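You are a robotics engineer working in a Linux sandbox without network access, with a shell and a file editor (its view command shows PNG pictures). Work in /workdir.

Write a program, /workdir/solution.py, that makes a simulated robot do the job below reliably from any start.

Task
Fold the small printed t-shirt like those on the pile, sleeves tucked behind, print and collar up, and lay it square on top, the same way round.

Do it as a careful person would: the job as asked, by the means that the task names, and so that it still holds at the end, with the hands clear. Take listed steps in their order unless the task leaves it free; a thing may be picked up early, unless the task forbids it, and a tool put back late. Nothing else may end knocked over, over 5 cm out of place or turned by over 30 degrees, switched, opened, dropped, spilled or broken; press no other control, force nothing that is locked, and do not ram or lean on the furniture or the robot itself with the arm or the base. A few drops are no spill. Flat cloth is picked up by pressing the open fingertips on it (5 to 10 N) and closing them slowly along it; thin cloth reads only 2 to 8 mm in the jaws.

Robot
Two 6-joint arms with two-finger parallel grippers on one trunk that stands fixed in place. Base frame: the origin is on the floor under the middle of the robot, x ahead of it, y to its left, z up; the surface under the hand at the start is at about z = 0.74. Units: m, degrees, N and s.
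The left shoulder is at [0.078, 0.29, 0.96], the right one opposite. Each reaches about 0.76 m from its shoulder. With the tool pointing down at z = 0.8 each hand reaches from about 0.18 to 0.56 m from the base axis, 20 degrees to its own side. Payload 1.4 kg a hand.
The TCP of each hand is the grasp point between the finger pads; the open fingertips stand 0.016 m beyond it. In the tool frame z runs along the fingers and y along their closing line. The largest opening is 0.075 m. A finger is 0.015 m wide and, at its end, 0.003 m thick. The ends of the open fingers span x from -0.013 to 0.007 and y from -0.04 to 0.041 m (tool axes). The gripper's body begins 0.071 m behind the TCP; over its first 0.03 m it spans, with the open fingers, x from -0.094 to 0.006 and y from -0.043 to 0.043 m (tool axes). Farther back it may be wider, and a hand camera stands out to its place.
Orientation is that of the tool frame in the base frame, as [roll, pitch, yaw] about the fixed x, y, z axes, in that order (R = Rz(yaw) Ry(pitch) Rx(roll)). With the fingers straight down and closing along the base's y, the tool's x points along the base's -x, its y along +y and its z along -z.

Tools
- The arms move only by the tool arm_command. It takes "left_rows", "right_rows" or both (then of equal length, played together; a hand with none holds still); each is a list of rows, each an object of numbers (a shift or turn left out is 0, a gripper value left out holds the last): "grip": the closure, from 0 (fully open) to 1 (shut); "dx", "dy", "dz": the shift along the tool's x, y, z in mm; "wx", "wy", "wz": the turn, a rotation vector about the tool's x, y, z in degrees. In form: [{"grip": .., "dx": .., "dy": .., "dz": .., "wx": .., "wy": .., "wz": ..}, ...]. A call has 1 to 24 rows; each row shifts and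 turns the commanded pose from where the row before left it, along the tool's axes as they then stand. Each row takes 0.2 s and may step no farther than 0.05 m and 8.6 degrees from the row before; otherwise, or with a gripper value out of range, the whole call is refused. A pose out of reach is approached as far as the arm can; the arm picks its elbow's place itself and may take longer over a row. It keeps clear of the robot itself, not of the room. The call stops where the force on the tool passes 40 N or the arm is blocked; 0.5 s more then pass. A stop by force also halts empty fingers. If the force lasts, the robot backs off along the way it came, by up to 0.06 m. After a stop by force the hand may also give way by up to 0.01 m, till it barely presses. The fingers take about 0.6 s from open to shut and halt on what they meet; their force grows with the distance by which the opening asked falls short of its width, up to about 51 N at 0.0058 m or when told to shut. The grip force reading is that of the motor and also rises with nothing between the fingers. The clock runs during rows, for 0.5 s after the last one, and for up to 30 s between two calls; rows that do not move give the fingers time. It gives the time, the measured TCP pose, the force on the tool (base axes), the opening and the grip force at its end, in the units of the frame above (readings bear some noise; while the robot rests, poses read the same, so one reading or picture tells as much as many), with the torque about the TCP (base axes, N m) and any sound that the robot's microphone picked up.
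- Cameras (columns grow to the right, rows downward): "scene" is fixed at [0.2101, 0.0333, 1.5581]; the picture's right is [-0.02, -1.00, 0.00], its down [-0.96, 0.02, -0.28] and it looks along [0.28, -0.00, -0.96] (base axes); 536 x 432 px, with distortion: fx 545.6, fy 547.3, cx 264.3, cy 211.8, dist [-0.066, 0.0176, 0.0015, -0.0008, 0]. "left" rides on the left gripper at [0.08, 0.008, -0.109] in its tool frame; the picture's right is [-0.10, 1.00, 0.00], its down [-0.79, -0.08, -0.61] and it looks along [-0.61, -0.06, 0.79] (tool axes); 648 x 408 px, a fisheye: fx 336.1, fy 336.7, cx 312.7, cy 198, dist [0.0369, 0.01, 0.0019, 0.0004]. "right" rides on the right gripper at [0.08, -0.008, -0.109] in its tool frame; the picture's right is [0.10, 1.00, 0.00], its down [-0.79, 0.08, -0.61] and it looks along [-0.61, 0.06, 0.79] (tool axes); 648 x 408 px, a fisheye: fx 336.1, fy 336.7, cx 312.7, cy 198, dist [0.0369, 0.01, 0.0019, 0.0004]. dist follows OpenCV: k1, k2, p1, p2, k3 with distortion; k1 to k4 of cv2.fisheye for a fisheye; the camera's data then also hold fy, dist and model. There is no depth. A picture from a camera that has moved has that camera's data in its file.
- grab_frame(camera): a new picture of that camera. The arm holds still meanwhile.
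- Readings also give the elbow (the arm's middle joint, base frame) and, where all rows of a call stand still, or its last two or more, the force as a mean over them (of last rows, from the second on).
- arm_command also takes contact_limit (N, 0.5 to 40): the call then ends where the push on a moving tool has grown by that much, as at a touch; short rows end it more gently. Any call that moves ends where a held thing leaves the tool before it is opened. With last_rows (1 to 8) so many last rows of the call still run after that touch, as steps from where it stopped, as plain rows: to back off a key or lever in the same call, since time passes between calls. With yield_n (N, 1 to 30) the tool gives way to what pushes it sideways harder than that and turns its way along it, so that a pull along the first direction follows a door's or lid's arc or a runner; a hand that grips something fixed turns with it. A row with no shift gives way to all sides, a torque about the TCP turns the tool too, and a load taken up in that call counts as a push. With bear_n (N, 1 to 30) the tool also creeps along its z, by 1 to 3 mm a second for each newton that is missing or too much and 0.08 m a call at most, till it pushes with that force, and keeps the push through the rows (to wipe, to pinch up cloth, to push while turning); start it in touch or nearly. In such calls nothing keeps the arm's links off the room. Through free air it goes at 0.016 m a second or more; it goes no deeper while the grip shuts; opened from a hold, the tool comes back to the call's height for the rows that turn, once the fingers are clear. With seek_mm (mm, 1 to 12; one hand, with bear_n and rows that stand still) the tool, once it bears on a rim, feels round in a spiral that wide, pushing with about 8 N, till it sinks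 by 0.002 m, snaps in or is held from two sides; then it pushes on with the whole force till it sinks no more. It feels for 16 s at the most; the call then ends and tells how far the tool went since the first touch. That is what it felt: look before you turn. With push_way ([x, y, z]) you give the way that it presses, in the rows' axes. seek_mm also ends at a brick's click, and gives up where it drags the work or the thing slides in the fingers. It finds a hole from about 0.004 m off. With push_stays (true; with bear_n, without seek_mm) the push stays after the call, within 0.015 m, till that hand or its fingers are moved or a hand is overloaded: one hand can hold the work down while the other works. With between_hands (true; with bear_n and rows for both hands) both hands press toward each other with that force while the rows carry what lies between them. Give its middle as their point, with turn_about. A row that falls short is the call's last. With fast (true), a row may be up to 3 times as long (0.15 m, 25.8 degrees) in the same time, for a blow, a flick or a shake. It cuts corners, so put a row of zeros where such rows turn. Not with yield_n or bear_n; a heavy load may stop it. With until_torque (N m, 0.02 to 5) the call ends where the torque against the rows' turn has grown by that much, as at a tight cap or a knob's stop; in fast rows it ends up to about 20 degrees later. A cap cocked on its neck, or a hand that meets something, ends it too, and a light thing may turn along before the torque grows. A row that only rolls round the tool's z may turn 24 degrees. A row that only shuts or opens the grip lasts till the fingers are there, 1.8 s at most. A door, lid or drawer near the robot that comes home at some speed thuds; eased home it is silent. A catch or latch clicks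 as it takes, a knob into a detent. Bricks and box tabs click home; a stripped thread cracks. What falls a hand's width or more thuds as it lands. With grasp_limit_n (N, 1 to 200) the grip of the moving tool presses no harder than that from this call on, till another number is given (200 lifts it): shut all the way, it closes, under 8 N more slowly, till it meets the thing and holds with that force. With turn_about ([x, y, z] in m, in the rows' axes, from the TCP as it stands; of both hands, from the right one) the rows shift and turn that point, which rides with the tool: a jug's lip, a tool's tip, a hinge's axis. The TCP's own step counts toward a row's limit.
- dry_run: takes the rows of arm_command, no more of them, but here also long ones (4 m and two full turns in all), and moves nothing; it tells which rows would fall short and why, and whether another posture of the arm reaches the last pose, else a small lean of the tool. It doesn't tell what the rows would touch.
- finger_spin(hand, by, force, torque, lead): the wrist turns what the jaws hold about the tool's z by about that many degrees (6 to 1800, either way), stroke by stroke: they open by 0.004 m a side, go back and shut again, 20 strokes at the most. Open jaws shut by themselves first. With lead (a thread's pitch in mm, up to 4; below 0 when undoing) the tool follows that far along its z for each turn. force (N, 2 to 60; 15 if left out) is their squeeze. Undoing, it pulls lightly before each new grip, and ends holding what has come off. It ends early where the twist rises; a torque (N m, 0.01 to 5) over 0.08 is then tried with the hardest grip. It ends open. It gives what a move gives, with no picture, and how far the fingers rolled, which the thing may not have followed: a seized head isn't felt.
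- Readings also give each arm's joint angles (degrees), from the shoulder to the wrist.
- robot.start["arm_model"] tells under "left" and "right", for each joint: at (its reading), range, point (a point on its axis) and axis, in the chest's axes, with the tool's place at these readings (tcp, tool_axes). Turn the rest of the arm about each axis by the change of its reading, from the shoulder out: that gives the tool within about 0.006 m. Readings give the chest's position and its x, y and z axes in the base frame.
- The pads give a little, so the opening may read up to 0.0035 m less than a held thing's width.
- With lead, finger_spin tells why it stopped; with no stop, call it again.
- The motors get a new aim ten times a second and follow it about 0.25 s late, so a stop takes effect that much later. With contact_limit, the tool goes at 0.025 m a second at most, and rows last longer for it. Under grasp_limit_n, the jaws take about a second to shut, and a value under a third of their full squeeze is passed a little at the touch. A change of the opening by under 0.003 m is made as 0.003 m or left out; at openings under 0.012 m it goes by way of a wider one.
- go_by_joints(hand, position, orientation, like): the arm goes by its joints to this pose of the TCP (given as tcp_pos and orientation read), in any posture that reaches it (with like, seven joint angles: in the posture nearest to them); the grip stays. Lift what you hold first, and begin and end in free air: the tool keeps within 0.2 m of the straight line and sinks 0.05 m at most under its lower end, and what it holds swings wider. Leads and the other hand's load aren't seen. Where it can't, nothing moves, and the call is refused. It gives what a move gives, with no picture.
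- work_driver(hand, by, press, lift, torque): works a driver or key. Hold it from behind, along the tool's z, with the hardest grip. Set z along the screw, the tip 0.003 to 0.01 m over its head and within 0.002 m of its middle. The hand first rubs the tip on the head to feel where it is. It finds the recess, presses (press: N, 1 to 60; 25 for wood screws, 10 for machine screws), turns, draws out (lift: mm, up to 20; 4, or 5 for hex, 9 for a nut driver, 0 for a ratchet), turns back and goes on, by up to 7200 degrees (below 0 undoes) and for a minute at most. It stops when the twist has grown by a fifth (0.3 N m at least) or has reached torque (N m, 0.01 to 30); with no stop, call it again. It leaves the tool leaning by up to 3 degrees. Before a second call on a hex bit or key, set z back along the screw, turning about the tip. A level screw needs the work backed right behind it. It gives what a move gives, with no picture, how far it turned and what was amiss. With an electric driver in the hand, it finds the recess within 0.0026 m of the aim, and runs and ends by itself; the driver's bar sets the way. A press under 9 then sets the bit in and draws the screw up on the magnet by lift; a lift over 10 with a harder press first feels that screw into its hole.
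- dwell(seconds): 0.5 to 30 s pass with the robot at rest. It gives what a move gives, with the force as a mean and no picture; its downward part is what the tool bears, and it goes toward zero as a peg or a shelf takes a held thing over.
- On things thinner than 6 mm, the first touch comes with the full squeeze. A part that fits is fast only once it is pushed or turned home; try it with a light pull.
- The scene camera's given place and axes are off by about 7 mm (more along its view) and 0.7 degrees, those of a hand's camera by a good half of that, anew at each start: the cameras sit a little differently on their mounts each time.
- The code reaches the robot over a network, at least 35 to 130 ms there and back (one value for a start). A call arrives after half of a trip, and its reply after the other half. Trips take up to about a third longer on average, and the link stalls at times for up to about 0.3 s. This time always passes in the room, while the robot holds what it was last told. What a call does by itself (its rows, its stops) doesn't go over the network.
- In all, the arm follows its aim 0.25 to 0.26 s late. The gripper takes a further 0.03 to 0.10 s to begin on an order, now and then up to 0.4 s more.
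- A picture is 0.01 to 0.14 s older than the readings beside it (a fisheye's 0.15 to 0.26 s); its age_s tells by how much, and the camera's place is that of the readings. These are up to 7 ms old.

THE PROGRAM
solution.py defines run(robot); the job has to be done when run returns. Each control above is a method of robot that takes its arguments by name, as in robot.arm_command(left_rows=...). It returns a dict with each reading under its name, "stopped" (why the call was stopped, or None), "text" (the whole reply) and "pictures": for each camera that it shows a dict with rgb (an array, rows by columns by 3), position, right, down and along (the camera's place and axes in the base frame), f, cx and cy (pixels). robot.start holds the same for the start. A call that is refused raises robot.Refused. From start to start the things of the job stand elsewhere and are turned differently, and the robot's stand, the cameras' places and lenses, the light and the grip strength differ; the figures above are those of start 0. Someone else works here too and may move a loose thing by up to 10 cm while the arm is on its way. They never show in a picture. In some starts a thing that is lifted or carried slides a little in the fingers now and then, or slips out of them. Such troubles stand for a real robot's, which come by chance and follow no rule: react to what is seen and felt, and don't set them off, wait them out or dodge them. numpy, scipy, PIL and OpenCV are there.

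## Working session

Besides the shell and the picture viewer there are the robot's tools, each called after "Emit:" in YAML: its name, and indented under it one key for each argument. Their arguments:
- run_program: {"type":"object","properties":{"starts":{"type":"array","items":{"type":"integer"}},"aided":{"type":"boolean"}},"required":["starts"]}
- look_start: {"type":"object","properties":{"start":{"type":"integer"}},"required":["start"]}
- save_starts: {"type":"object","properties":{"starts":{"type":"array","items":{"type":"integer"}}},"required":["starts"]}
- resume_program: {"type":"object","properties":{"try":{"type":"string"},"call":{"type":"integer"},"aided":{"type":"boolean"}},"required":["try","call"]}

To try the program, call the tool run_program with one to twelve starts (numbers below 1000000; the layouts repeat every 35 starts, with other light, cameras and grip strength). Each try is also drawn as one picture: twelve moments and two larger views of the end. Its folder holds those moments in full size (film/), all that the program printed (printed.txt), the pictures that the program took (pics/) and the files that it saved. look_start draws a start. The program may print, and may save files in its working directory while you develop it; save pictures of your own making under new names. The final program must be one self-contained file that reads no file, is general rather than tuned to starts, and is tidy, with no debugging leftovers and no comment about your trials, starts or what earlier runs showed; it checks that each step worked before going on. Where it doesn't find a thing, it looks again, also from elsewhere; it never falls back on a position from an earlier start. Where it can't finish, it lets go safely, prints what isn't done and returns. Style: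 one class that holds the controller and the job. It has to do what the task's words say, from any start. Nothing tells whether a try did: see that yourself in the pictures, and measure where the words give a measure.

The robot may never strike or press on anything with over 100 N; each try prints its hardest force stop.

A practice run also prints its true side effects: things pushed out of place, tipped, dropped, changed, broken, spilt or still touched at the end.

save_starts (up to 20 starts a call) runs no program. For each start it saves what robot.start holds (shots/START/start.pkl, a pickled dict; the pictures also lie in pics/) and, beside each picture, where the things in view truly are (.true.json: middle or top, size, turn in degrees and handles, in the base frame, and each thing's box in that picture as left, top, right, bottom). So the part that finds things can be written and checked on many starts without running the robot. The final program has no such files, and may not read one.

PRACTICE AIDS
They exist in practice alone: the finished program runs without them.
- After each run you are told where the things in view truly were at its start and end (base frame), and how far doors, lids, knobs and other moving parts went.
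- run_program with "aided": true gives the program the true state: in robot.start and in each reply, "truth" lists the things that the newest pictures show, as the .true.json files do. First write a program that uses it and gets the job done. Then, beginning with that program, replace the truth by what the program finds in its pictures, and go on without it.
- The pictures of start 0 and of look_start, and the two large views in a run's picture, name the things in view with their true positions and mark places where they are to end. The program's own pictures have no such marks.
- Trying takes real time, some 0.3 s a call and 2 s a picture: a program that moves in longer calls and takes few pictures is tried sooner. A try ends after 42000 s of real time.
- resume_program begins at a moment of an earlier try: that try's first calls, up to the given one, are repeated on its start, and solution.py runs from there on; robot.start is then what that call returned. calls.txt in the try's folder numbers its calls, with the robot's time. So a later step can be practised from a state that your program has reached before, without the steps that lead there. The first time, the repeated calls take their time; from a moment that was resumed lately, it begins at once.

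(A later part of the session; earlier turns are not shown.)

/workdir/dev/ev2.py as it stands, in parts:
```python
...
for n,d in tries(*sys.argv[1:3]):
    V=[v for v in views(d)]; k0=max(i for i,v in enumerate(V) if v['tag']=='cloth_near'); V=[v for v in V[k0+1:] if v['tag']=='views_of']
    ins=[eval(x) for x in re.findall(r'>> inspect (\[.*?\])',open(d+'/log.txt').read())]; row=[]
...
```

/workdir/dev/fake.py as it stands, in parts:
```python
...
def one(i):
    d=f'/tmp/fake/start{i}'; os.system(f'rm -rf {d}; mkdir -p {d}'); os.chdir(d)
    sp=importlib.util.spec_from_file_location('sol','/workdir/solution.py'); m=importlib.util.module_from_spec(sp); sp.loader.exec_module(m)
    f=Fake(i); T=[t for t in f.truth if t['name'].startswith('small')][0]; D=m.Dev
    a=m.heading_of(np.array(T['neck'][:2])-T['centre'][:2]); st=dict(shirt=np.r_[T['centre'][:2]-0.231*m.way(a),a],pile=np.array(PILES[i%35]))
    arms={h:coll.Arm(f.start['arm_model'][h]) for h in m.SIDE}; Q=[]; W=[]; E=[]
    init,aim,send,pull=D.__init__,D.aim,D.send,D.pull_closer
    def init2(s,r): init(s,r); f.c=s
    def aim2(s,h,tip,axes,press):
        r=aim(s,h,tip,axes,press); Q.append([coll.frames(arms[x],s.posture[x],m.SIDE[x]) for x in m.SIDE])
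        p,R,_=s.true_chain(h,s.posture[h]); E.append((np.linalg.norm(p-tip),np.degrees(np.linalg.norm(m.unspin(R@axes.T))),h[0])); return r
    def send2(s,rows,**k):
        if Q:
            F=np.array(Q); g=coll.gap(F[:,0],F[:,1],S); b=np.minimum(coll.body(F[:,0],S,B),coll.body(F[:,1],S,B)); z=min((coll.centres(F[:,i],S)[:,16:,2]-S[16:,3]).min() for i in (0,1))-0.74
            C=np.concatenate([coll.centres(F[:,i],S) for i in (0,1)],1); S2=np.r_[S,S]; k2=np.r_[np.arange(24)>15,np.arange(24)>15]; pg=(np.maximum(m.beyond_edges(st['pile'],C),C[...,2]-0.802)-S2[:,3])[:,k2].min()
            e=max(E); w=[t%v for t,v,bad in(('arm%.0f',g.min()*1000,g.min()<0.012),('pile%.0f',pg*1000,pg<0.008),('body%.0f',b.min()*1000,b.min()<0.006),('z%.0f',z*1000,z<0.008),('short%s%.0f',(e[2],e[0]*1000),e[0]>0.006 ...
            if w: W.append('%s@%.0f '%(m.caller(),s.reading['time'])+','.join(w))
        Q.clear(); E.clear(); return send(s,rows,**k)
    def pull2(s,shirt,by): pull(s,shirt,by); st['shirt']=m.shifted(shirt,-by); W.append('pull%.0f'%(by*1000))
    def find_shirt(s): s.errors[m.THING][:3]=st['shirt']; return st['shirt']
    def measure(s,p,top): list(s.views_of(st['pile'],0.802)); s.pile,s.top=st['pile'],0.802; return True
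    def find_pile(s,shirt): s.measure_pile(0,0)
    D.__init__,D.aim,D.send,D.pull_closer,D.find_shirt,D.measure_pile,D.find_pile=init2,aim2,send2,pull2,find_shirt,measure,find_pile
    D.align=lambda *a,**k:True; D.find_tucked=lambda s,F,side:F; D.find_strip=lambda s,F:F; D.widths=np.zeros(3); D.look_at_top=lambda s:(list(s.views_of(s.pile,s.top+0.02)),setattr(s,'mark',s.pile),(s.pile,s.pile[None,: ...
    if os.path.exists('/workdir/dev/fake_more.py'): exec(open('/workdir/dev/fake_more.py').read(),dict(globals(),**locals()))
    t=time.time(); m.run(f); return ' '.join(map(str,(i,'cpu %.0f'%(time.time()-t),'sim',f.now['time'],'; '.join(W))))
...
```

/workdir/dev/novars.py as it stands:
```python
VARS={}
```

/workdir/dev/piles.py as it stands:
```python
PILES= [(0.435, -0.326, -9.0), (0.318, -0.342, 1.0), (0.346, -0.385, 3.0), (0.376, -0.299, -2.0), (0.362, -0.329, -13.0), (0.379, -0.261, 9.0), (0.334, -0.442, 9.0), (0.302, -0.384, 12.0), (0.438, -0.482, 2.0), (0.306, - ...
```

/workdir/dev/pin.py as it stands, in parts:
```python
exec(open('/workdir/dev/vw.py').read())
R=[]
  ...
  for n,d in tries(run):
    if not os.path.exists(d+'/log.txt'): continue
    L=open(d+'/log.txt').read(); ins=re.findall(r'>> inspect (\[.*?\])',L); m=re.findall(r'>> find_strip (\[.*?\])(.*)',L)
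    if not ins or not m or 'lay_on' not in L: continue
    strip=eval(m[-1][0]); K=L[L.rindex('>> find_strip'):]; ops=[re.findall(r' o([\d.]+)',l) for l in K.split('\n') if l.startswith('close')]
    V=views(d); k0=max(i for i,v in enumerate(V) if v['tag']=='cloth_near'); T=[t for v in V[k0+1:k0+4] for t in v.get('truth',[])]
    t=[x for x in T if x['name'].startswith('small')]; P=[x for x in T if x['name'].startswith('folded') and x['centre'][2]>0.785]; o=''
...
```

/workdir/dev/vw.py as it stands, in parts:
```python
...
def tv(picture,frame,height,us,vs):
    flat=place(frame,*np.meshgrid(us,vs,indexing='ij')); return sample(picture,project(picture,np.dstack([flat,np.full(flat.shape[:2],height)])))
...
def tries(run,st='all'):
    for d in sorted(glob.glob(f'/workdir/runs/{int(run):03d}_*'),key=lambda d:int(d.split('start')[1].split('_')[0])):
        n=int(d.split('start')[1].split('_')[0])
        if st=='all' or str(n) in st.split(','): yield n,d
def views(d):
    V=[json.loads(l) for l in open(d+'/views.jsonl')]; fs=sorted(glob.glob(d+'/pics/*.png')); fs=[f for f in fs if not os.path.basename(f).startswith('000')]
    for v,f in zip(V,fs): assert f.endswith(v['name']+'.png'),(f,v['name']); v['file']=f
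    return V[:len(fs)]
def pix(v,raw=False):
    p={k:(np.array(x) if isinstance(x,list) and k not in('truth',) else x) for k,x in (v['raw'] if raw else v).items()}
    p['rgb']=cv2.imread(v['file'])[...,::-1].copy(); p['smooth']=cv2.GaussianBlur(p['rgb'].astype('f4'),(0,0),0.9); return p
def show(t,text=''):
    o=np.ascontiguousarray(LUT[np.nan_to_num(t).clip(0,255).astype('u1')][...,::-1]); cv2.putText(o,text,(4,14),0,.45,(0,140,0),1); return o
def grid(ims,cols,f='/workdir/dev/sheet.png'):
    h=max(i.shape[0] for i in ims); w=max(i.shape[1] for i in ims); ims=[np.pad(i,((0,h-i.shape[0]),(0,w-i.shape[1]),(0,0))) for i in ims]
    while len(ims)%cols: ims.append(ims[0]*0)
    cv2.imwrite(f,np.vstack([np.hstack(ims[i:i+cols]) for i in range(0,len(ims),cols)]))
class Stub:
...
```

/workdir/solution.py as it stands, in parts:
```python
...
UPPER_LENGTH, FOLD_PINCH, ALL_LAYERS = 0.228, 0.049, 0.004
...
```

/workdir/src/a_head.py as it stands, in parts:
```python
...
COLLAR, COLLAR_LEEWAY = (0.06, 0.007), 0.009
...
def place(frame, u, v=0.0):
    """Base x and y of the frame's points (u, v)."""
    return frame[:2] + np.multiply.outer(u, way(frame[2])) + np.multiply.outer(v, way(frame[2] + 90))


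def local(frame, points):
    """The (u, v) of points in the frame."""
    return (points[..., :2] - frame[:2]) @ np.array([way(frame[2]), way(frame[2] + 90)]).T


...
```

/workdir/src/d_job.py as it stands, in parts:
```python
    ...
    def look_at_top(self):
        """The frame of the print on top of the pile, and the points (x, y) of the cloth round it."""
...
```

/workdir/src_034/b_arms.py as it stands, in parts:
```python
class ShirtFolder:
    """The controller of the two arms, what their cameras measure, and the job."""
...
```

```bash
cd /workdir && for r in 013 014 015 016 017 018 019 020; do for d in runs/${r}_*; do [ -f $d/log.txt ] || continue; python3 - $d <<'EOF'
import sys,re
d=sys.argv[1]; L=open(d+'/log.txt').read()
if '>> find_strip' not in L: sys.exit()
K=L[L.rindex('>> find_strip'):]; ops=[re.findall(r' o([\d.]+)',l) for l in K.split('\n') if l.startswith('close')]
if ops and min(map(float,ops[0]))<4.5: print(d,ops,K.split('\n')[0][14:60],re.findall(r'^(?:FOLD_PINCH|UPPER_L|FOLD_TILT|CARRY_T).*',open(d+'/solution.py').read(),re.M))
EOF
done; done; grep -h '^close' runs/037_start57[14]/log.txt runs/038_start58[35]/log.txt | cut -c1-130; grep -A7 'pinch_fold' runs/038_start585/log.txt | head -8 | cut -c1-130; grep -n '' runs/038_start585/calls.txt | sed -n 88,104p
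```

```text
runs/016_start1 [['3.2', '3.7']] [0.4343, -0.0568, -19.6665] 0.1493 ['UPPER_LENGTH, FOLD_PINCH = 0.216, 0.05', 'CARRY_TILT = 38']
runs/016_start27 [['6.1', '4.0']] [0.4279, -0.0464, -18.2875] 0.1581 ['UPPER_LENGTH, FOLD_PINCH = 0.216, 0.05', 'CARRY_TILT = 38']
runs/016_start3 [['5.3', '2.5']] [0.4209, -0.0533, -18.7344] 0.1561 ['UPPER_LENGTH, FOLD_PINCH = 0.216, 0.05', 'CARRY_TILT = 38']
runs/016_start31 [['4.9', '1.8']] [0.4252, -0.0529, -19.0602] 0.1455 ['UPPER_LENGTH, FOLD_PINCH = 0.216, 0.05', 'CARRY_TILT = 38']
runs/016_start4 [['4.4', '5.5']] [0.4356, -0.0584, -18.0502] 0.1504 ['UPPER_LENGTH, FOLD_PINCH = 0.216, 0.05', 'CARRY_TILT = 38']
runs/016_start5 [['4.7', '3.9']] [0.4309, -0.0255, -18.6001] 0.1482 ['UPPER_LENGTH, FOLD_PINCH = 0.216, 0.05', 'CARRY_TILT = 38']
runs/017_start0 [['5.3', '3.4']] [0.2328, 0.022, -19.5708] [161.0, 160.0, 162.0 ['UPPER_LENGTH, FOLD_PINCH = 0.224, 0.045', 'FOLD_TILTS, FOLD_ROLL = (22, 42), 22']
runs/017_start19 [['5.6', '2.8']] [0.2388, -0.0084, -19.7979] [163.0, 167.0, 167 ['UPPER_LENGTH, FOLD_PINCH = 0.224, 0.045', 'FOLD_TILTS, FOLD_ROLL = (22, 42), 22']
runs/017_start21 [['4.3', '4.3']] [0.2322, 0.0435, 17.8935] [150.0, 154.0, 161.0 ['UPPER_LENGTH, FOLD_PINCH = 0.224, 0.045', 'FOLD_TILTS, FOLD_ROLL = (22, 42), 22']
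runs/017_start8 [['3.2', '5.7']] [0.2353, -0.0173, 18.7735] [163.0, 164.0, 162. ['UPPER_LENGTH, FOLD_PINCH = 0.224, 0.045', 'FOLD_TILTS, FOLD_ROLL = (22, 42), 22']
runs/018_start13 [['4.3', '5.5']] [0.2358, 0.0323, -20.9229] [170.0, 167.0, 168. ['UPPER_LENGTH, FOLD_PINCH, ALL_LAYERS = 0.222, 0.049, 0.004', 'FOLD_TILTS, FOLD_ROLL = (22, 40), 30']
runs/018_start8 [['4.2', '5.0']] [0.2311, -0.0214, 18.4579] [166.0, 169.0, 170. ['UPPER_LENGTH, FOLD_PINCH, ALL_LAYERS = 0.222, 0.049, 0.004', 'FOLD_TILTS, FOLD_ROLL = (22, 40), 30']
runs/019_start14 [['5.2', '4.4']] [0.2284, -0.0214, 17.4227] [171.0, 173.0, 177. ['UPPER_LENGTH, FOLD_PINCH, ALL_LAYERS = 0.228, 0.049, 0.004', 'FOLD_TILTS, FOLD_ROLL = (22, 40), 30']
runs/019_start26 [['3.8', '5.8'], ['4.9', '5.8']] [0.2358, 0.0286, -21.4189] [182.0, 180.0, 177. ['UPPER_LENGTH, FOLD_PINCH, ALL_LAYERS = 0.228, 0.049, 0.004', 'FOLD_TILTS, FOLD_ROLL = (22, 40), 30']
runs/019_start34 [['4.4', '5.9']] [0.2295, 0.0043, -18.7097] [168.0, 166.0, 170. ['UPPER_LENGTH, FOLD_PINCH, ALL_LAYERS = 0.228, 0.049, 0.004', 'FOLD_TILTS, FOLD_ROLL = (22, 40), 30']
close      t=72.6 r=374 n1 | 0.292 0.422 1.003 e(-8 2 3) Fz-1 o75.1 | 0.246 0.058 0.746 e(0 2 0) Fz11 o4.4
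close      t=81.7 r=773 n1 | 0.623 0.017 0.747 e(0 -5 -2) Fz8 o3.1 | 0.248 0.058 0.754 e(2 1 2) Fz-0 o4.1
close      t=103.0 r=1308 n1 | 0.632 0.067 0.745 e(2 -3 -2) Fz9 o3.1 | 0.271 -0.039 0.744 e(2 2 0) Fz12 o3.7
close      t=161.1 r=2065 n1 | 0.414 0.113 0.748 e(-2 -3 0) Fz12 o3.4 | 0.442 0.023 0.749 e(-3 0 1) Fz10 o5.4
close      t=168.0 r=2578 n1 | 0.413 0.127 0.747 e(1 -1 -1) Fz11 o4.8 | 0.443 0.022 0.749 e(-3 -1 1) Fz10 o5.4
close      t=83.5 r=627 n1 | 0.293 0.423 1.004 e(-7 3 4) Fz0 o75.0 | 0.260 0.028 0.746 e(2 3 1) Fz11 o3.1
close      t=93.1 r=998 n1 | 0.638 -0.005 0.749 e(2 -1 -1) Fz7 o3.6 | 0.261 0.026 0.750 e(3 1 -2) Fz0 o2.9
close      t=113.8 r=1507 n1 | 0.623 0.034 0.748 e(-1 2 -2) Fz9 o3.4 | 0.263 -0.074 0.744 e(1 4 1) Fz15 o3.2
close      t=173.1 r=2370 n1 | 0.418 0.078 0.750 e(5 -2 0) Fz10 o5.5 | 0.438 -0.013 0.748 e(-5 0 0) Fz11 o5.6
close      t=74.8 r=345 n1 | 0.292 0.419 1.004 e(-8 -1 4) Fz-1 o74.9 | 0.248 0.055 0.747 e(0 5 0) Fz12 o4.2
close      t=83.9 r=741 n1 | 0.625 0.016 0.745 e(1 -3 -3) Fz9 o3.8 | 0.248 0.052 0.753 e(1 1 1) Fz-1 o4.2
close      t=105.1 r=1314 n1 | 0.619 0.070 0.745 e(0 -2 -2) Fz9 o3.0 | 0.264 -0.048 0.745 e(2 4 1) Fz13 o3.0
close      t=164.5 r=2108 n1 | 0.422 0.118 0.746 e(2 1 0) Fz10 o3.8 | 0.446 0.024 0.751 e(-5 -1 1) Fz9 o5.7
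close      t=171.6 r=2574 n1 | 0.413 0.130 0.746 e(-3 1 -2) Fz9 o3.4 | 0.446 0.024 0.751 e(-5 0 1) Fz9 o5.7
close      t=183.0 r=3359 n1 | 0.425 0.113 0.746 e(2 3 -1) Fz12 o5.7 | 0.446 0.024 0.751 e(-5 -1 1) Fz9 o5.7
close      t=84.3 r=535 n1 | 0.292 0.419 1.002 e(-8 -1 2) Fz-2 o75.0 | 0.267 0.062 0.744 e(2 4 0) Fz12 o3.2
close      t=93.4 r=930 n1 | 0.640 0.044 0.746 e(-3 0 -10) Fz8 o4.0 | 0.269 0.060 0.751 e(4 2 -1) Fz0 o3.2
close      t=114.6 r=1494 n1 | 0.630 0.071 0.745 e(-1 -1 -4) Fz8 o3.6 | 0.271 -0.033 0.743 e(2 6 1) Fz13 o4.4
close      t=172.1 r=2334 n1 | 0.412 0.119 0.745 e(-1 0 0) Fz9 o3.2 | 0.441 0.026 0.748 e(-3 1 0) Fz12 o5.9
close      t=178.6 r=2883 n1 | 0.406 0.129 0.745 e(-3 -1 0) Fz12 o3.2 | 0.441 0.026 0.748 e(-3 1 0) Fz10 o5.9
close      t=185.1 r=3453 n1 | 0.419 0.111 0.747 e(3 1 0) Fz12 o5.9 | 0.441 0.026 0.748 e(-3 0 0) Fz10 o5.9
pinch_fold t=166.2 r=1995 n20 | 0.404 0.157 0.892 e(4 1 0) Fz1 o75.0 | 0.453 -0.014 0.894 e(-3 -1 2) Fz-0 o75.0
press_on   t=167.9 r=2010 n5 | 0.411 0.121 0.759 e(-2 3 -3) Fz1 o48.1 | 0.445 0.030 0.762 e(1 5 0) Fz0 o48.1
press_on   t=168.9 r=2069 n2 | 0.419 0.118 0.748 e(6 0 6) Fz4 o48.1 | 0.448 0.032 0.750 e(4 7 8) Fz5 o48.1
press_on   t=169.9 r=2137 n2 | 0.417 0.120 0.746 e(4 1 1) Fz8 o47.9 | 0.445 0.031 0.748 e(1 5 0) Fz10 o47.9
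close      t=172.1 r=2334 n1 | 0.412 0.119 0.745 e(-1 0 0) Fz9 o3.2 | 0.441 0.026 0.748 e(-3 1 0) Fz12 o5.9
pinch_fold t=173.0 r=2438 n1 | 0.412 0.119 0.745 e(-1 1 0) Fz10 o21.8 | 0.441 0.026 0.748 e(-3 1 0) Fz11 o5.9
press_on   t=174.6 r=2571 n5 | 0.406 0.133 0.757 e(-3 4 -5) Fz0 o47.9 | 0.441 0.026 0.749 e(-3 1 1) Fz12 o5.9
press_on   t=175.6 r=2618 n2 | 0.414 0.129 0.746 e(5 0 4) Fz4 o47.9 | 0.441 0.026 0.749 e(-3 1 1) Fz12 o5.9
88:88 154.1 s grab_frame
89:89 157.9 s arm_command
90:90 157.9 s grab_frame
91:91 161.2 s arm_command
92:92 161.3 s grab_frame
93:93 166.2 s arm_command
94:94 167.9 s arm_command
95:95 168.9 s arm_command
96:96 169.9 s arm_command
97:97 172.1 s arm_command
98:98 173.0 s arm_command
99:99 174.6 s arm_command
100:100 175.6 s arm_command
101:101 176.6 s arm_command
102:102 178.6 s arm_command
103:103 179.6 s arm_command
104:104 181.2 s arm_command
```

```bash
cd /workdir && cat > dev/edg.py <<'EOF'
exec(open('/workdir/dev/vw.py').read())
ims=[]
for run in sys.argv[1].split(','):
  for n,d in tries(run,sys.argv[2]):
    V=views(d); k0=max(i for i,v in enumerate(V) if v['tag']=='cloth_near'); V=[v for v in V[k0+1:] if v['tag']=='views_of']; L=open(d+'/log.txt').read()
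    l=re.findall(r'>> find_pile (\[.*?\]) ([\d.]+)',L[:L.index('lay_on')])[-1]; s=ShirtFolder(Stub(n)); s.pile,s.top=np.array(eval(l[0])),float(l[1]); s.corrected=lambda p:p
    for k in map(int,sys.argv[3].split(',')):
        G=V[3*k:3*k+3]; s.views_of=lambda *a:[pix(v) for v in G]; mark,pts=s.look_at_top(); u,v=1000*local(s.pile,pts).T
        t=[x for g in G for x in g['truth'] if x['name'].startswith('small')][-1]; C=1000*local(s.pile,np.array(t['corners'])); C=C[C[:,0]>0]
        band=(u>40)&(u<85); print(run,n,k,'edges %d %d'%(v[band].max(),v[band].min()),'true',C[np.argsort(-C[:,1])].round().tolist(),'collar',(1000*local(s.pile,place(mark,*COLLAR))).round(),'neck',(1000*local(s.pile,np.array(t['neck']))).round())
        W=[tv(pix(g),s.pile,0.823,np.arange(0.15,-0.14,-0.001),np.arange(0.13,-0.13,-0.001)) for g in G]; m=W[2]
        for o in W[1],W[0]: m=np.where(np.isnan(m),o,m)
        o=show(m,f'{run} {n} {k}'); M=np.zeros(o.shape[:2],'u1'); M[np.clip(150-u,0,289).astype(int),np.clip(130-v,0,259).astype(int)]=1; M=ndimage.binary_closing(M,np.ones((4,4))); o[M&~ndimage.binary_erosion(M)]=(255,120,0); ims.append(o)
grid(ims,6)
EOF
python3 dev/edg.py 37,38 all 0
```

```text
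37 531 0 edges 85 -100 true [[100.0, 86.0], [74.0, -104.0]] collar [58. -4.] neck [ 99. -10.]
37 534 0 edges 93 -81 true [[98.0, 98.0], [89.0, -88.0]] collar [64.  1.] neck [94. -7.]
37 570 0 edges 98 -92 true [[84.0, 92.0], [81.0, -109.0]] collar [60.  6.] neck [98. -2.]
37 571 0 edges 111 -84 true [[61.0, 127.0], [93.0, -78.0]] collar [54. 32.] neck [92. 35.]
37 574 0 edges 95 -84 true [[89.0, 97.0], [102.0, -95.0]] collar [70. -0.] neck [105.   2.]
37 576 0 edges 94 -90 true [[105.0, 94.0], [95.0, -87.0]] collar [69.  7.] neck [107.  -1.]
37 579 0 edges 96 -79 true [[107.0, 97.0], [91.0, -86.0]] collar [70.  5.] neck [106.  -0.]
37 580 0 edges 97 -78 true [[93.0, 81.0], [106.0, -85.0]] collar [72. 28.] neck [95. 27.]
37 583 0 edges 97 -70 true [[87.0, 106.0], [111.0, -61.0]] collar [68. 13.] neck [103.  24.]
37 585 0 edges 92 -75 true [[49.0, 107.0], [100.0, -79.0]] collar [49. 30.] neck [83. 16.]
37 590 0 edges 86 -90 true [[107.0, 89.0], [91.0, -94.0]] collar [ 67. -15.] neck [105. -14.]
37 592 0 edges 94 -93 true [[101.0, 98.0], [96.0, -98.0]] collar [70.  1.] neck [111.  -1.]
38 531 0 edges 85 -98 true [[96.0, 82.0], [80.0, -103.0]] collar [ 59. -13.] neck [ 95. -18.]
38 568 0 edges 93 -92 true [[97.0, 93.0], [100.0, -92.0]] collar [78. -6.] neck [109.  -7.]
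38 570 0 edges 85 -87 true [[87.0, 70.0], [87.0, -99.0]] collar [66. 30.] neck [106.  25.]
38 571 0 edges 94 -101 true [[103.0, 87.0], [85.0, -103.0]] collar [66. 14.] neck [102.  13.]
38 574 0 edges 94 -91 true [[86.0, 89.0], [85.0, -101.0]] collar [67.  7.] neck [96.  5.]
38 579 0 edges 96 -76 true [[93.0, 101.0], [91.0, -73.0]] collar [68.  7.] neck [101.  -2.]
38 580 0 edges 88 -98 true [[99.0, 79.0], [88.0, -113.0]] collar [76. -4.] neck [104. -10.]
38 583 0 edges 90 -88 true [[83.0, 68.0], [87.0, -83.0]] collar [37. 25.] neck [77. 17.]
38 585 0 edges 79 -70 true [[50.0, 68.0], [103.0, -69.0]] collar [52. 30.] neck [83. 17.]
38 590 0 edges 81 -96 true [[104.0, 80.0], [82.0, -103.0]] collar [ 63. -19.] neck [ 98. -21.]
38 592 0 edges 90 -78 true [[98.0, 90.0], [96.0, -77.0]] collar [61. -0.] neck [102.  -3.]
38 593 0 edges 86 -90 true [[85.0, 95.0], [91.0, -85.0]] collar [66. 11.] neck [101.  12.]
```

```bash
cd /workdir && ls && wc -l src/*.py && cat dev/build.sh && diff -r src src_034 | head -150
```

```text
__pycache__
dev
pics
runs
shots
solution.py
solution_030.py
solution_034.py
src
src_021
src_028
src_029
src_030
src_034
start0
  264 src/a_head.py
  193 src/b_arms.py
  146 src/c_eyes.py
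  428 src/d_job.py
    4 src/z_run.py
 1035 total
#!/bin/bash
# build.sh [variants file]: dev build; build.sh final: the program alone
cd /workdir
if [ "$1" = final ]; then cat src/*.py > solution.py; else cat src/[a-y]*.py dev/devsub.py ${1:-dev/novars.py} > solution.py; fi
diff -r src/a_head.py src_034/a_head.py
67,69c67
< COLLAR, COLLAR_LEEWAY = (0.06, 0.007), 0.009
< # Where a stroke begins on a shoulder (u, and v from the collar), and how far one after the other goes too far.
< SHOULDER, OVERSHOOTS = (0.065, 0.053), (0.022, 0.005, 0, 0)
---
> COLLAR, COLLAR_LEEWAY = (0.06, 0.007), 0.012
diff -r src/d_job.py src_034/d_job.py
288c288
<     def press_top(self, spots, opening, force, stroke=(0, 0)):
---
>     def press_top(self, spots, force, stroke=(0, 0)):
294c294
<         self.move(at((0, 0), 0.1, opening=opening))
---
>         self.move(at((0, 0), 0.1, opening=0.045))
375,379c375,376
<         """Strokes the shoulders outward in turn, till the collar is taut and in the middle.
< 
<         The first strokes go too far on purpose, so as to draw out what slack there is.
<         """
<         for beyond in OVERSHOOTS:
---
>         """Strokes the upper half of the shirt on the pile sideways till its collar is in the middle."""
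>         for _ in range(2):
381c378
<             if not beyond and abs(off) < COLLAR_LEEWAY:
---
>             if abs(off) < COLLAR_LEEWAY:
383,384c380,381
<             side, by = -np.copysign(1, off), min(1.1 * abs(off) + beyond, 0.05)
<             self.press_top([(SHOULDER[0], off + side * SHOULDER[1])], 0.02, STROKE_FORCE, (0.005, side * by))
---
>             v = np.clip(0.6 * off, -0.04, 0.04)
>             self.press_top([(0.05, v)], STROKE_FORCE, (0.01, -np.clip(1.3 * off, -0.035, 0.035)))
387c384
<         self.press_top(itertools.product((-0.08, -0.037, 0.006, 0.05), (-0.045, 0.045)), 0.045, PAT_FORCE)
---
>         self.press_top(itertools.product((-0.08, -0.037, 0.006, 0.05), (-0.045, 0.045)), PAT_FORCE)
```

```bash
cd /workdir && cat src/a_head.py src/b_arms.py
```

```text
"""Folds the small printed t-shirt and lays it on the pile of folded ones.

The shirt stays print up throughout. Both hands pinch it on a fold line, lift it and lay it down
again so that what hangs on the other side ends underneath: first one side, then the other, and
last the lower half, on the pile. There it is stroked straight and patted flat. A pile that both
hands can't reach is slid nearer for this and then back to its place.

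The soft arms' errors are first measured with the hands' cameras against the flat shirt's outline.

A frame is (x, y, heading in degrees) on the table. In it, u runs toward the collar and v to the left.
"""
import contextlib
import functools
import itertools
import re

import cv2
import numpy as np
from scipy import ndimage
from scipy.spatial.transform import Rotation

SIDE, OTHER = {'left': 1, 'right': -1}, {'left': 'right', 'right': 'left'}
TABLE, TABLE_EDGE = 0.742, 0.19
UP = np.array([0.0, 0.0, 1.0])

# The arm: joints in use, margins to their ends, friction and play (rad), stiffness (N m / rad).
JOINTS = [0, 1, 3, 4, 5, 6]
MARGIN = np.radians([[5, 5], [8, 8], [21, 6], [9, 9], [6, 6], [6, 6]])
FRICTION = np.radians([0.3, 1.0, 1.0, 1.9, 1.0, 1.3])
PLAY = np.radians([0, 0, 0, 0.35, 0.35, 0.35])
STIFFNESS = np.array([80, 80, 80, 12, 12, 12.0])
EASY_ELBOW = np.radians(38)
# How a reply tells of a row that fell short: the hand, the row and the distance.
SHORTFALL = re.compile(r'(left|right) hand out of reach.*?row (\d+).*?short by ([\d.]+) m')

# The hand: its largest opening and, in tool axes, its fingertips, camera, line of sight and body's corners.
OPEN = 0.075
TIP = np.array([-0.003, 0, 0.016])
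LENS, SIGHT = np.array([0.08, 0, -0.109]), np.array([-0.47, 0, 0.883])
BODY = np.array([(x, side * y, z) for side in (1, -1) for x, y, z in
                 [(0.1, 0.02, -0.12), (0, 0.06, -0.055), (-0.095, 0.058, -0.06), (0, 0.04, -0.14)]])

# The left half of the flat shirt, from the middle of its hem, and of a folded one, from its centre.
FLAT_HALF = [(0, 0), (0, 0.1665), (0.26, 0.168), (0.249, 0.2045), (0.337, 0.2595), (0.346, 0.2523),
             (0.385, 0.193), (0.406, 0.153), (0.436, 0.0745), (0.441, 0.064), (0.45, 0.054),
             (0.442, 0.041), (0.4345, 0.015), (0.4345, 0)]
FOLDED_HALF = [(-0.113, 0), (-0.11, 0.075), (-0.1, 0.084), (0.08, 0.091), (0.087, 0.087), (0.099, 0.063),
               (0.109, 0.052), (0.1, 0.036), (0.096, 0.012), (0.096, 0)]
HALF_WIDTH, PRINT_U, NECK_U = 0.1665, 0.33, 0.4345
FOLDED_LENGTH, FOLDED_WIDTH, FOLDED_THICKNESS = 0.229, 0.189, 0.021

# How far from the middle the side toward the pile and the other one are folded under at the chest (u),
# how much less for each metre toward the collar, and how high the first and the second side are lifted.
FOLD_LINES, CHEST_U, TAPER, LIFTS = (0.087, 0.075), 0.26, 0.025, (0.19, 0.155)
# Where on these lines the hem and the shoulder are pinched (u), and where the hem is best worked on (x).
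HEM_U, SHOULDER_U, HEM_X = 0.022, 0.4, 0.235
# The length from the last fold to the neck, how far from the middle that fold is pinched,
# and the least opening of jaws that hold the tucked side as well.
UPPER_LENGTH, FOLD_PINCH, ALL_LAYERS = 0.228, 0.049, 0.004
FOLD_U = NECK_U - UPPER_LENGTH
# The tilts of the hand next to the pile and of the other one at that pinch, and their roll inward after it;
# how much roll a long reach may add, and how much is taken off for each degree beyond that.
FOLD_TILTS, FOLD_ROLLS, SPARE_ROLL, EASING = (22, 40), (23, 30), 6, 1.3
# How far above the pile's top the folded shirt is pressed, and how hard to stroke it and to pat it down.
TOP_LEVEL, STROKE_FORCE, PAT_FORCE = 0.014, 2.5, 4
# Where the collar's middle lies in the frame of the print on a folded shirt, and how far off centre it may be left.
COLLAR, COLLAR_LEEWAY = (0.06, 0.007), 0.009
# Where a stroke begins on a shoulder (u, and v from the collar), and how far one after the other goes too far.
SHOULDER, OVERSHOOTS = (0.065, 0.053), (0.022, 0.005, 0, 0)
# How far from its base an arm can press on the table, and how far it can carry.
PINCH_REACH, CARRY_REACH = 0.645, 0.745
# Where (x) a far pile is brought, and how slanted a push from its side may be.
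PILE_X, SLANT = 0.425, 0.5

# The points (x, y) of a view from above, and the brightness that the table is given in it.
CELL = 0.002
GRID = np.dstack(np.meshgrid(np.arange(0.1, 0.9, CELL), np.arange(-0.75, 0.75, CELL), indexing='ij'))
GREY = 150

# The estimated errors, as parts of one vector. A hand's are those of its joints (6), of the arm's
# place (3) and of its camera's mount (6). THING is the frame and height of what is looked at.
SCENE, THING, JITTER = slice(0, 6), slice(6, 10), slice(10, 16)
ERRORS = {'left': slice(16, 31), 'right': slice(31, 46)}


class Trouble(Exception):
    """A step didn't work."""


class Blocked(Trouble):
    """An arm couldn't follow its rows."""


def title(step):
    return step.__name__.replace('_', ' ')


def spin(vector):
    return cv2.Rodrigues(np.asarray(vector, float))[0]


def unspin(matrix):
    return cv2.Rodrigues(matrix)[0].ravel()


def way(heading):
    return np.array([np.cos(np.radians(heading)), np.sin(np.radians(heading))])


def heading_of(vector):
    return np.degrees(np.arctan2(vector[1], vector[0]))


def place(frame, u, v=0.0):
    """Base x and y of the frame's points (u, v)."""
    return frame[:2] + np.multiply.outer(u, way(frame[2])) + np.multiply.outer(v, way(frame[2] + 90))


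def local(frame, points):
    """The (u, v) of points in the frame."""
    return (points[..., :2] - frame[:2]) @ np.array([way(frame[2]), way(frame[2] + 90)]).T


def shifted(frame, u, v=0.0, turn=0.0):
    return np.r_[place(frame, u, v), frame[2] + turn]


def hand_for(point):
    """The hand on that point's side."""
    return 'left' if point[1] > 0 else 'right'


def leaned(axes, heading, degrees):
    """Tool axes with the fingertips swung from straight down toward that heading."""
    return spin(np.r_[way(heading - 90), 0] * np.radians(degrees)) @ axes


def tool(yaw, tilt=0.0):
    """Tool axes for jaws that close across the heading yaw, with the fingers tilted along it."""
    return leaned(spin(UP * np.radians(yaw)) @ np.diag([-1.0, 1, -1]), yaw, tilt)


def whole(half):
    """The closed outline of which the left half is given."""
    return np.vstack([half, np.multiply(half[-2::-1], [1, -1])])


def edge_points(half, spacing=0.006):
    """Points along an outline and their outward normals."""
    corners, points, normals = whole(half), [], []
    for start, end in zip(corners[:-1], corners[1:]):
        along = end - start
        count = int(np.linalg.norm(along) / spacing)
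        points += [start + (k + 0.5) / count * along for k in range(count)]
        normals += [np.array([-along[1], along[0]]) / np.linalg.norm(along)] * count
    return np.array(points), np.array(normals)


def project(picture, points):
    """Pixels of points in the base frame; far outside the picture where the lens doesn't see them."""
    x, y, z = ((points - picture['position']) @ picture[axis] for axis in ('right', 'down', 'along'))
    k = picture['dist']
    if picture['model'] == 'fisheye':
        radius = np.maximum(np.hypot(x, y), 1e-9)
        angle = np.arctan2(radius, z)
        gain = angle * np.polyval([k[3], k[2], k[1], k[0], 1], angle ** 2) / radius
        column, row, seen = x * gain, y * gain, angle < 1.35
    else:
        a, b = x / np.maximum(z, 1e-3), y / np.maximum(z, 1e-3)
        square = a * a + b * b
        gain = np.polyval([k[4], k[1], k[0], 1], square)
        column = a * gain + 2 * k[2] * a * b + k[3] * (square + 2 * a * a)
        row = b * gain + k[2] * (square + 2 * b * b) + 2 * k[3] * a * b
        seen = square < 1
    pixels = np.stack([picture['f'] * column + picture['cx'], picture['fy'] * row + picture['cy']], -1)
    return np.where(seen[..., None], pixels, -1000.0)


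def sample(picture, pixels):
    """The picture's colours at these pixels; NaN outside it and on a hand camera's own open fingers."""
    columns, rows = pixels[..., 0].astype('f4'), pixels[..., 1].astype('f4')
    colours = cv2.remap(picture['smooth'], columns, rows, cv2.INTER_LINEAR, borderValue=[np.nan] * 3)
    if picture['model'] == 'fisheye':
        aside, below = np.abs(columns - picture['cx']), rows - picture['cy']
        colours[(below > 85) | (aside > 58) & (below > np.maximum(1.15 * aside - 185, -55))] = np.nan
    return colours


def top_view(picture, height):
    """The picture's colours at the points of the grid, taken to lie at that height."""
    return sample(picture, project(picture, np.dstack([GRID, np.full(GRID.shape[:2], height)])))


def filled(view, more):
    """The view from above with its gaps filled from another one."""
    return np.where(np.isnan(view), more, view)


def find_edges(picture, points, normals, reach):
    """Looks across each point's edge, within reach pixels, for a step from dark to light.

    Gives which were found, the direction looked in, and the edge's place along that direction.
    """
    pixels = project(picture, points)
    along = project(picture, points + 0.002 * np.cross(UP, normals)) - pixels
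    across = along[:, ::-1] * [-1, 1] / np.maximum(np.linalg.norm(along, axis=1, keepdims=True), 1e-9)
    offsets = np.arange(-reach - 3, reach + 4.0)
    light = sample(picture, pixels[:, None] + offsets[:, None] * across[:, None]).max(-1)
    steps = np.nan_to_num((light[:, 4:-2] - light[:, 2:-4]) * (light[:, 6:] + 8 > 1.45 * (light[:, :-6] + 8)))
    steps *= 1 - 0.5 * (offsets[3:-3] / reach) ** 2
    best = np.clip(steps.argmax(1), 1, 2 * reach - 1)
    before, peak, after = (steps[np.arange(len(best)), best + k] for k in (-1, 0, 1))
    found = (np.minimum(before, after) > 0) & (peak >= np.maximum(before, after))
    offset = best - reach + 0.5 * (before - after) / np.minimum(before - 2 * peak + after, -1e-6)
    return found & np.isfinite(light[:, reach + 3]), across, (pixels * across).sum(1) + offset


def find_prints(view):
    """The coloured prints on dark cloth that a view from above shows.

    Gives for each its frame (the yellow end is the collar's) and the cloth's brightness.
    """
    def square(side):
        return np.ones((2 * int(side / CELL / 2) + 1,) * 2, 'u1')

    view = np.nan_to_num(view)
    light = view.max(-1)
    colour = light - view.min(-1)
    vivid = (colour > 0.5 * light) & (colour > 45)
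    labels, _ = ndimage.label(cv2.morphologyEx(vivid.astype('u1'), cv2.MORPH_CLOSE, square(0.02)))
    areas, prints = np.bincount(labels.ravel()) * CELL ** 2, []
    for label in np.flatnonzero((areas > 0.002) & (areas < 0.016)):
        blob = labels == label
        inner, outer = (cv2.dilate(blob.astype('u1'), square(side)) for side in (0.02, 0.045))
        rim = (outer > inner) & (light > 0)
        if rim.any() and np.percentile(light[rim], 75) < 0.5 * np.percentile(light[blob], 75):
            warm, yellow = (np.average(GRID[blob], 0, np.maximum(view[blob, k] - view[blob, 2], 1e-3)) for k in (0, 1))
            prints.append((np.r_[warm, heading_of(yellow - warm)], np.median(light[rim])))
    return prints


def nearest_print(view, point):
    """The one of these prints that is nearest to the point, or None if none is near it."""
    prints = [(np.linalg.norm(mark[:2] - point[:2]), mark, level) for mark, level in find_prints(view)]
    distance, mark, level = min(prints, key=lambda found: found[0], default=(np.inf, None, None))
    return (mark, level) if distance < 0.14 else None


def dark_cloth(view, core, allowed):
    """The allowed cells of an evened view that the dark cloth covers which lies in the core cells."""
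    light = view.max(-1)
    seen = light[core & np.isfinite(light)]
    level = np.percentile(seen, 15) if len(seen) else GREY
    labels, _ = ndimage.label(ndimage.binary_opening((light < 0.65 * level + 0.3 * GREY) & allowed, iterations=2))
    if level > GREY / 2 or not labels[core].any():
        return np.zeros_like(core)
    return labels == np.bincount(labels[core & (labels > 0)]).argmax()


def beyond_edges(frame, points):
    """How far points lie outside a folded shirt with this frame."""
    return (np.abs(local(frame, points)) - [FOLDED_LENGTH / 2, FOLDED_WIDTH / 2]).max(-1)


class ShirtFolder:
    """The controller of the two arms, what their cameras measure, and the job."""

    def __init__(self, robot):
        self.robot, self.reading = robot, robot.start
        self.arms = {hand: self.arm_from(robot.start['arm_model'][hand]) for hand in SIDE}
        self.errors, self.doubt = np.zeros(46), np.zeros((46, 46))
        self.doubt[SCENE, SCENE] = np.diag([0.007, 0.007, 0.012, 0.012, 0.012, 0.012]) ** 2
        for hand in SIDE:
            spread = np.diag(np.r_[np.radians([0.3, 0.2, 0.25, 2.8, 1.6, 2.2]), [0.004] * 3, [0.003] * 3, [0.005] * 3])
            # The fingertips are nearly where they read in the posture of the start.
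            spread[6:9, 3:6] = -self.chain(hand, self.joints(hand))[2][:3, 3:] @ spread[3:6, 3:6]
            self.doubt[ERRORS[hand], ERRORS[hand]] = spread @ spread.T
        # The shirt's frame and the hand that takes its shoulders; the pile's frame, its top and where it belongs.
        self.shirt, self.far, self.pile, self.top, self.home = None, None, None, None, None
        # Where the hands have pinched the cloth, and the cells of the grid that the scene camera isn't trusted for.
        self.spots, self.blind = {}, np.zeros(GRID.shape[:2], bool)
        self.commanded, self.goal, self.posture, self.pressing = {}, {}, {}, {}
        self.slack = {hand: np.zeros(6) for hand in SIDE}
        self.start_from_reading(SIDE)

    # ---- The arms ----

    def arm_from(self, model):
        chest = np.array(self.reading['chest position'])
        limits = np.radians(np.array(model['range'])[JOINTS])
        axes = np.array(model['axis'])[JOINTS]
        tool_axes = spin(unspin(np.array(model['tool_axes']).T))
        return {'at': np.radians(np.array(model['at'])[JOINTS]), 'points': np.array(model['point'])[JOINTS] + chest,
                'axes': axes / np.linalg.norm(axes, axis=1, keepdims=True), 'tool': tool_axes,
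                'tip': model['tcp'] + chest + tool_axes @ TIP,
                'low': limits[:, 0] + MARGIN[:, 0], 'high': limits[:, 1] - MARGIN[:, 1]}

    def joints(self, hand):
        return np.radians(np.array(self.reading[hand + '_joint angles'])[JOINTS])

    def chain(self, hand, joints):
        """The fingertips' place, the tool's axes and their Jacobian, as the motors would read them."""
        arm = self.arms[hand]
        turn, shift, points, axes = np.eye(3), np.zeros(3), [], []
        for axis, point, angle in zip(arm['axes'], arm['points'], joints - arm['at']):
            points.append(turn @ point + shift)
            axes.append(turn @ axis)
            step = spin(axis * angle)
            turn, shift = turn @ step, shift + turn @ (point - step @ point)
        tip = turn @ arm['tip'] + shift
        return tip, turn @ arm['tool'], np.hstack([np.cross(axes, tip - points), axes]).T

    def true_chain(self, hand, joints, errors=None):
        """The same as they truly are, by the estimated errors."""
        errors = (self.errors if errors is None else errors)[ERRORS[hand]]
        tip, axes, jacobian = self.chain(hand, joints + errors[:6])
        return tip + errors[6:9], axes, jacobian

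    def distance(self, hand, point):
        """How far a point lies from the axis of that arm's base."""
        return np.linalg.norm(point[:2] - self.arms[hand]['points'][0, :2])

    def obstacles(self, point):
        """How deep a point lies in the table, the pile, the robot's stand and an arm's base, and the ways out."""
        yield TABLE + 0.026 - point[2], UP
        if self.pile is not None:
            yield min(self.top + 0.026 - point[2], 0.02 - beyond_edges(self.pile, point)), UP
        depths = np.array([0.185 - point[0], 0.46 - abs(point[1]), 0.882 - point[2]])
        face = depths.argmin()
        yield depths[face], np.eye(3)[face] * (np.sign(point[1]) if face == 1 else 1)
        out = np.array([point[0] - 0.055, point[1] - 0.3 * np.sign(point[1]), 0])
        if point[2] < 1.05:
            yield 0.085 - np.linalg.norm(out), out / np.linalg.norm(out)

    def solve(self, hand, tip, axes, joints):
        """Joint angles that put the fingertips there. The tool's axes give way to reach and obstacles."""
        low, high = self.arms[hand]['low'], self.arms[hand]['high']
        weights = np.array([1, 1, 1, 0.02, 0.02, 0.02])
        joints = np.clip(joints, low, high)
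        for _ in range(60):
            now, now_axes, jacobian = self.true_chain(hand, joints)
            misses = list(weights * np.r_[tip - now, unspin(axes @ now_axes.T)])
            slopes = list(jacobian * weights[:, None])
            if joints[2] < EASY_ELBOW:
                misses.append(0.02 * (EASY_ELBOW - joints[2]))
                slopes.append(0.02 * np.eye(6)[2])
            for lever in (BODY - TIP) @ now_axes.T:
                for depth, out in self.obstacles(now + lever):
                    if depth > 0:
                        misses.append(0.3 * depth)
                        slopes.append(0.3 * np.r_[out, np.cross(lever, out)] @ jacobian)
            misses, slopes = np.array(misses), np.array(slopes)
            free, step = np.ones(6, bool), np.zeros(6)
            while free.any():
                part = slopes[:, free]
                step[free] = np.linalg.solve(part.T @ part + 1e-4 * np.eye(free.sum()),
                                             part.T @ (misses - slopes[:, ~free] @ step[~free]))
                beyond = free & ((joints + step < low) | (joints + step > high))
                if not beyond.any():
                    break
                step[beyond] = (np.clip(joints + step, low, high) - joints)[beyond]
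                free &= ~beyond
            size = np.abs(step).max()
            joints = np.clip(joints + step * min(1, 0.25 / max(size, 1e-9)), low, high)
            if size < 4e-4:
                break
        return joints

    def forced_turn(self, hand, tip, axes):
        """The turn from these tool axes to the nearest that the hand can have with its fingertips there."""
        return unspin(self.true_chain(hand, self.solve(hand, tip, axes, self.posture[hand]))[1] @ axes.T)

    def start_from_reading(self, hands):
        """Takes the measured poses as the commanded ones, as the robot does after a stop."""
        for hand in hands:
            axes = Rotation.from_euler('xyz', self.reading[hand + '_orientation'], degrees=True).as_matrix()
            self.commanded[hand] = (np.array(self.reading[hand + '_tcp_pos']), axes)
            self.posture[hand], self.pressing[hand] = self.joints(hand), 0.0
            self.goal[hand] = self.true_chain(hand, self.posture[hand])[:2]

    def aim(self, hand, tip, axes, press):
        """The TCP pose to command so that the soft joints come to rest there, pressing down so hard."""
        joints = self.solve(hand, tip, axes, self.posture[hand])
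        lever = self.true_chain(hand, joints)[2][2]
        give = -lever / STIFFNESS * min(press, 0.042 / (lever ** 2 / STIFFNESS).sum())
        moved = joints - self.posture[hand] + (give if press > self.pressing[hand] else 0)
        self.slack[hand] = np.clip(self.slack[hand] + moved / np.radians(0.8), -1, 1)
        self.posture[hand], self.pressing[hand] = joints, press
        tip, axes, _ = self.chain(hand, joints + (FRICTION + PLAY) * self.slack[hand] + give)
        return tip - axes @ TIP, axes

    def rows_to(self, hands, point):
        """The rows that take these hands from their goals to a point of a path, each with the poses it leads to."""
        start = {hand: self.goal[hand] + (self.pressing[hand],) for hand in hands}
        self.goal.update({hand: (np.array(point[hand][0], float), point[hand][1]) for hand in hands if hand in point})
        shift = {hand: self.goal[hand][0] - start[hand][0] for hand in hands}
        turn = {hand: unspin(start[hand][1].T @ self.goal[hand][1]) for hand in hands}
        count = int(np.ceil(max([point.get('rows', 1)]
                                + [np.linalg.norm(shift[hand]) / point.get('step', 0.045) for hand in hands]
                                + [np.linalg.norm(turn[hand]) / np.radians(7) for hand in hands]) - 1e-6))
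        grip = {'grip': 1 - point['opening'] / OPEN} if 'opening' in point else {}
        for share in np.arange(1, count + 1) / count:
            steps = {}
            for hand, (tip, axes, press) in start.items():
                tcp, tcp_axes = self.aim(hand, tip + share * shift[hand], axes @ spin(share * turn[hand]),
                                         press + share * (point.get('press', 0) - press))
                steps[hand] = (tcp - self.commanded[hand][0], unspin(self.commanded[hand][1].T @ tcp_axes))
            parts = 1 + int(max(max(np.linalg.norm(move) / 0.0495, np.linalg.norm(twist) / np.radians(8.5))
                                for move, twist in steps.values()))
            for _ in range(parts):
                row = {}
                for hand, (move, twist) in steps.items():
                    tcp, axes = self.commanded[hand]
                    self.commanded[hand] = (tcp + move / parts, axes @ spin(twist / parts))
                    values = np.r_[1000 * move @ axes, np.degrees(twist)] / parts
                    row[hand] = dict(zip(('dx', 'dy', 'dz', 'wx', 'wy', 'wz'), values.tolist()), **grip)
                yield row, dict(self.commanded)

    def send(self, rows, **options):
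        """Plays rows of one or both hands."""
        try:
            self.reading = self.robot.arm_command(**{hand + '_rows': [row[hand] for row in rows] for hand in rows[0]},
                                                  **options)
            stopped = self.reading['stopped']
        except self.robot.Refused as refusal:
            stopped = str(refusal)
        if stopped:
            self.start_from_reading(SIDE)
            raise (Blocked if 'blocked' in stopped else Trouble)(stopped)

    def move(self, *path):
        """Follows a path of points {hand: (fingertips' place, tool axes)}.

        A point may also give the step (m) or least number of rows to it, the jaws' opening and a press (N).
        Where a row falls short, the path goes on to its next point if the hands have come near this one.
        """
        hands = [hand for hand in SIDE if any(hand in point for point in path)]
        before = dict(self.commanded)
        rows = [(index, *entry) for index, point in enumerate(path) for entry in self.rows_to(hands, point)]
        for call in np.array_split(range(len(rows)), -(-len(rows) // (14 if self.spots else 24))) if rows else ():
            self.send([rows[k][1] for k in call])
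            short = SHORTFALL.findall(self.reading['text'])
            if short:
                last = call[0] + int(short[0][1]) - 1
                index, _, poses = rows[last]
                self.start_from_reading(hands)
                self.commanded = poses
                for hand, _, shortfall in short:
                    tcp, axes = poses[hand]
                    back = (rows[last - 1][2] if last else before)[hand][0] - tcp
                    poses[hand] = (tcp + back * float(shortfall) / max(np.linalg.norm(back), 1e-3), axes)
                    if hand in path[index] and np.linalg.norm(self.goal[hand][0] - path[index][hand][0]) > 0.06:
                        raise Trouble(f'the {hand} hand fell short')
                return self.move(*path[index + 1:])

    def set_jaws(self, hands, opening, **options):
        self.send([{hand: {'grip': 1 - opening / OPEN} for hand in hands}], **options)
```

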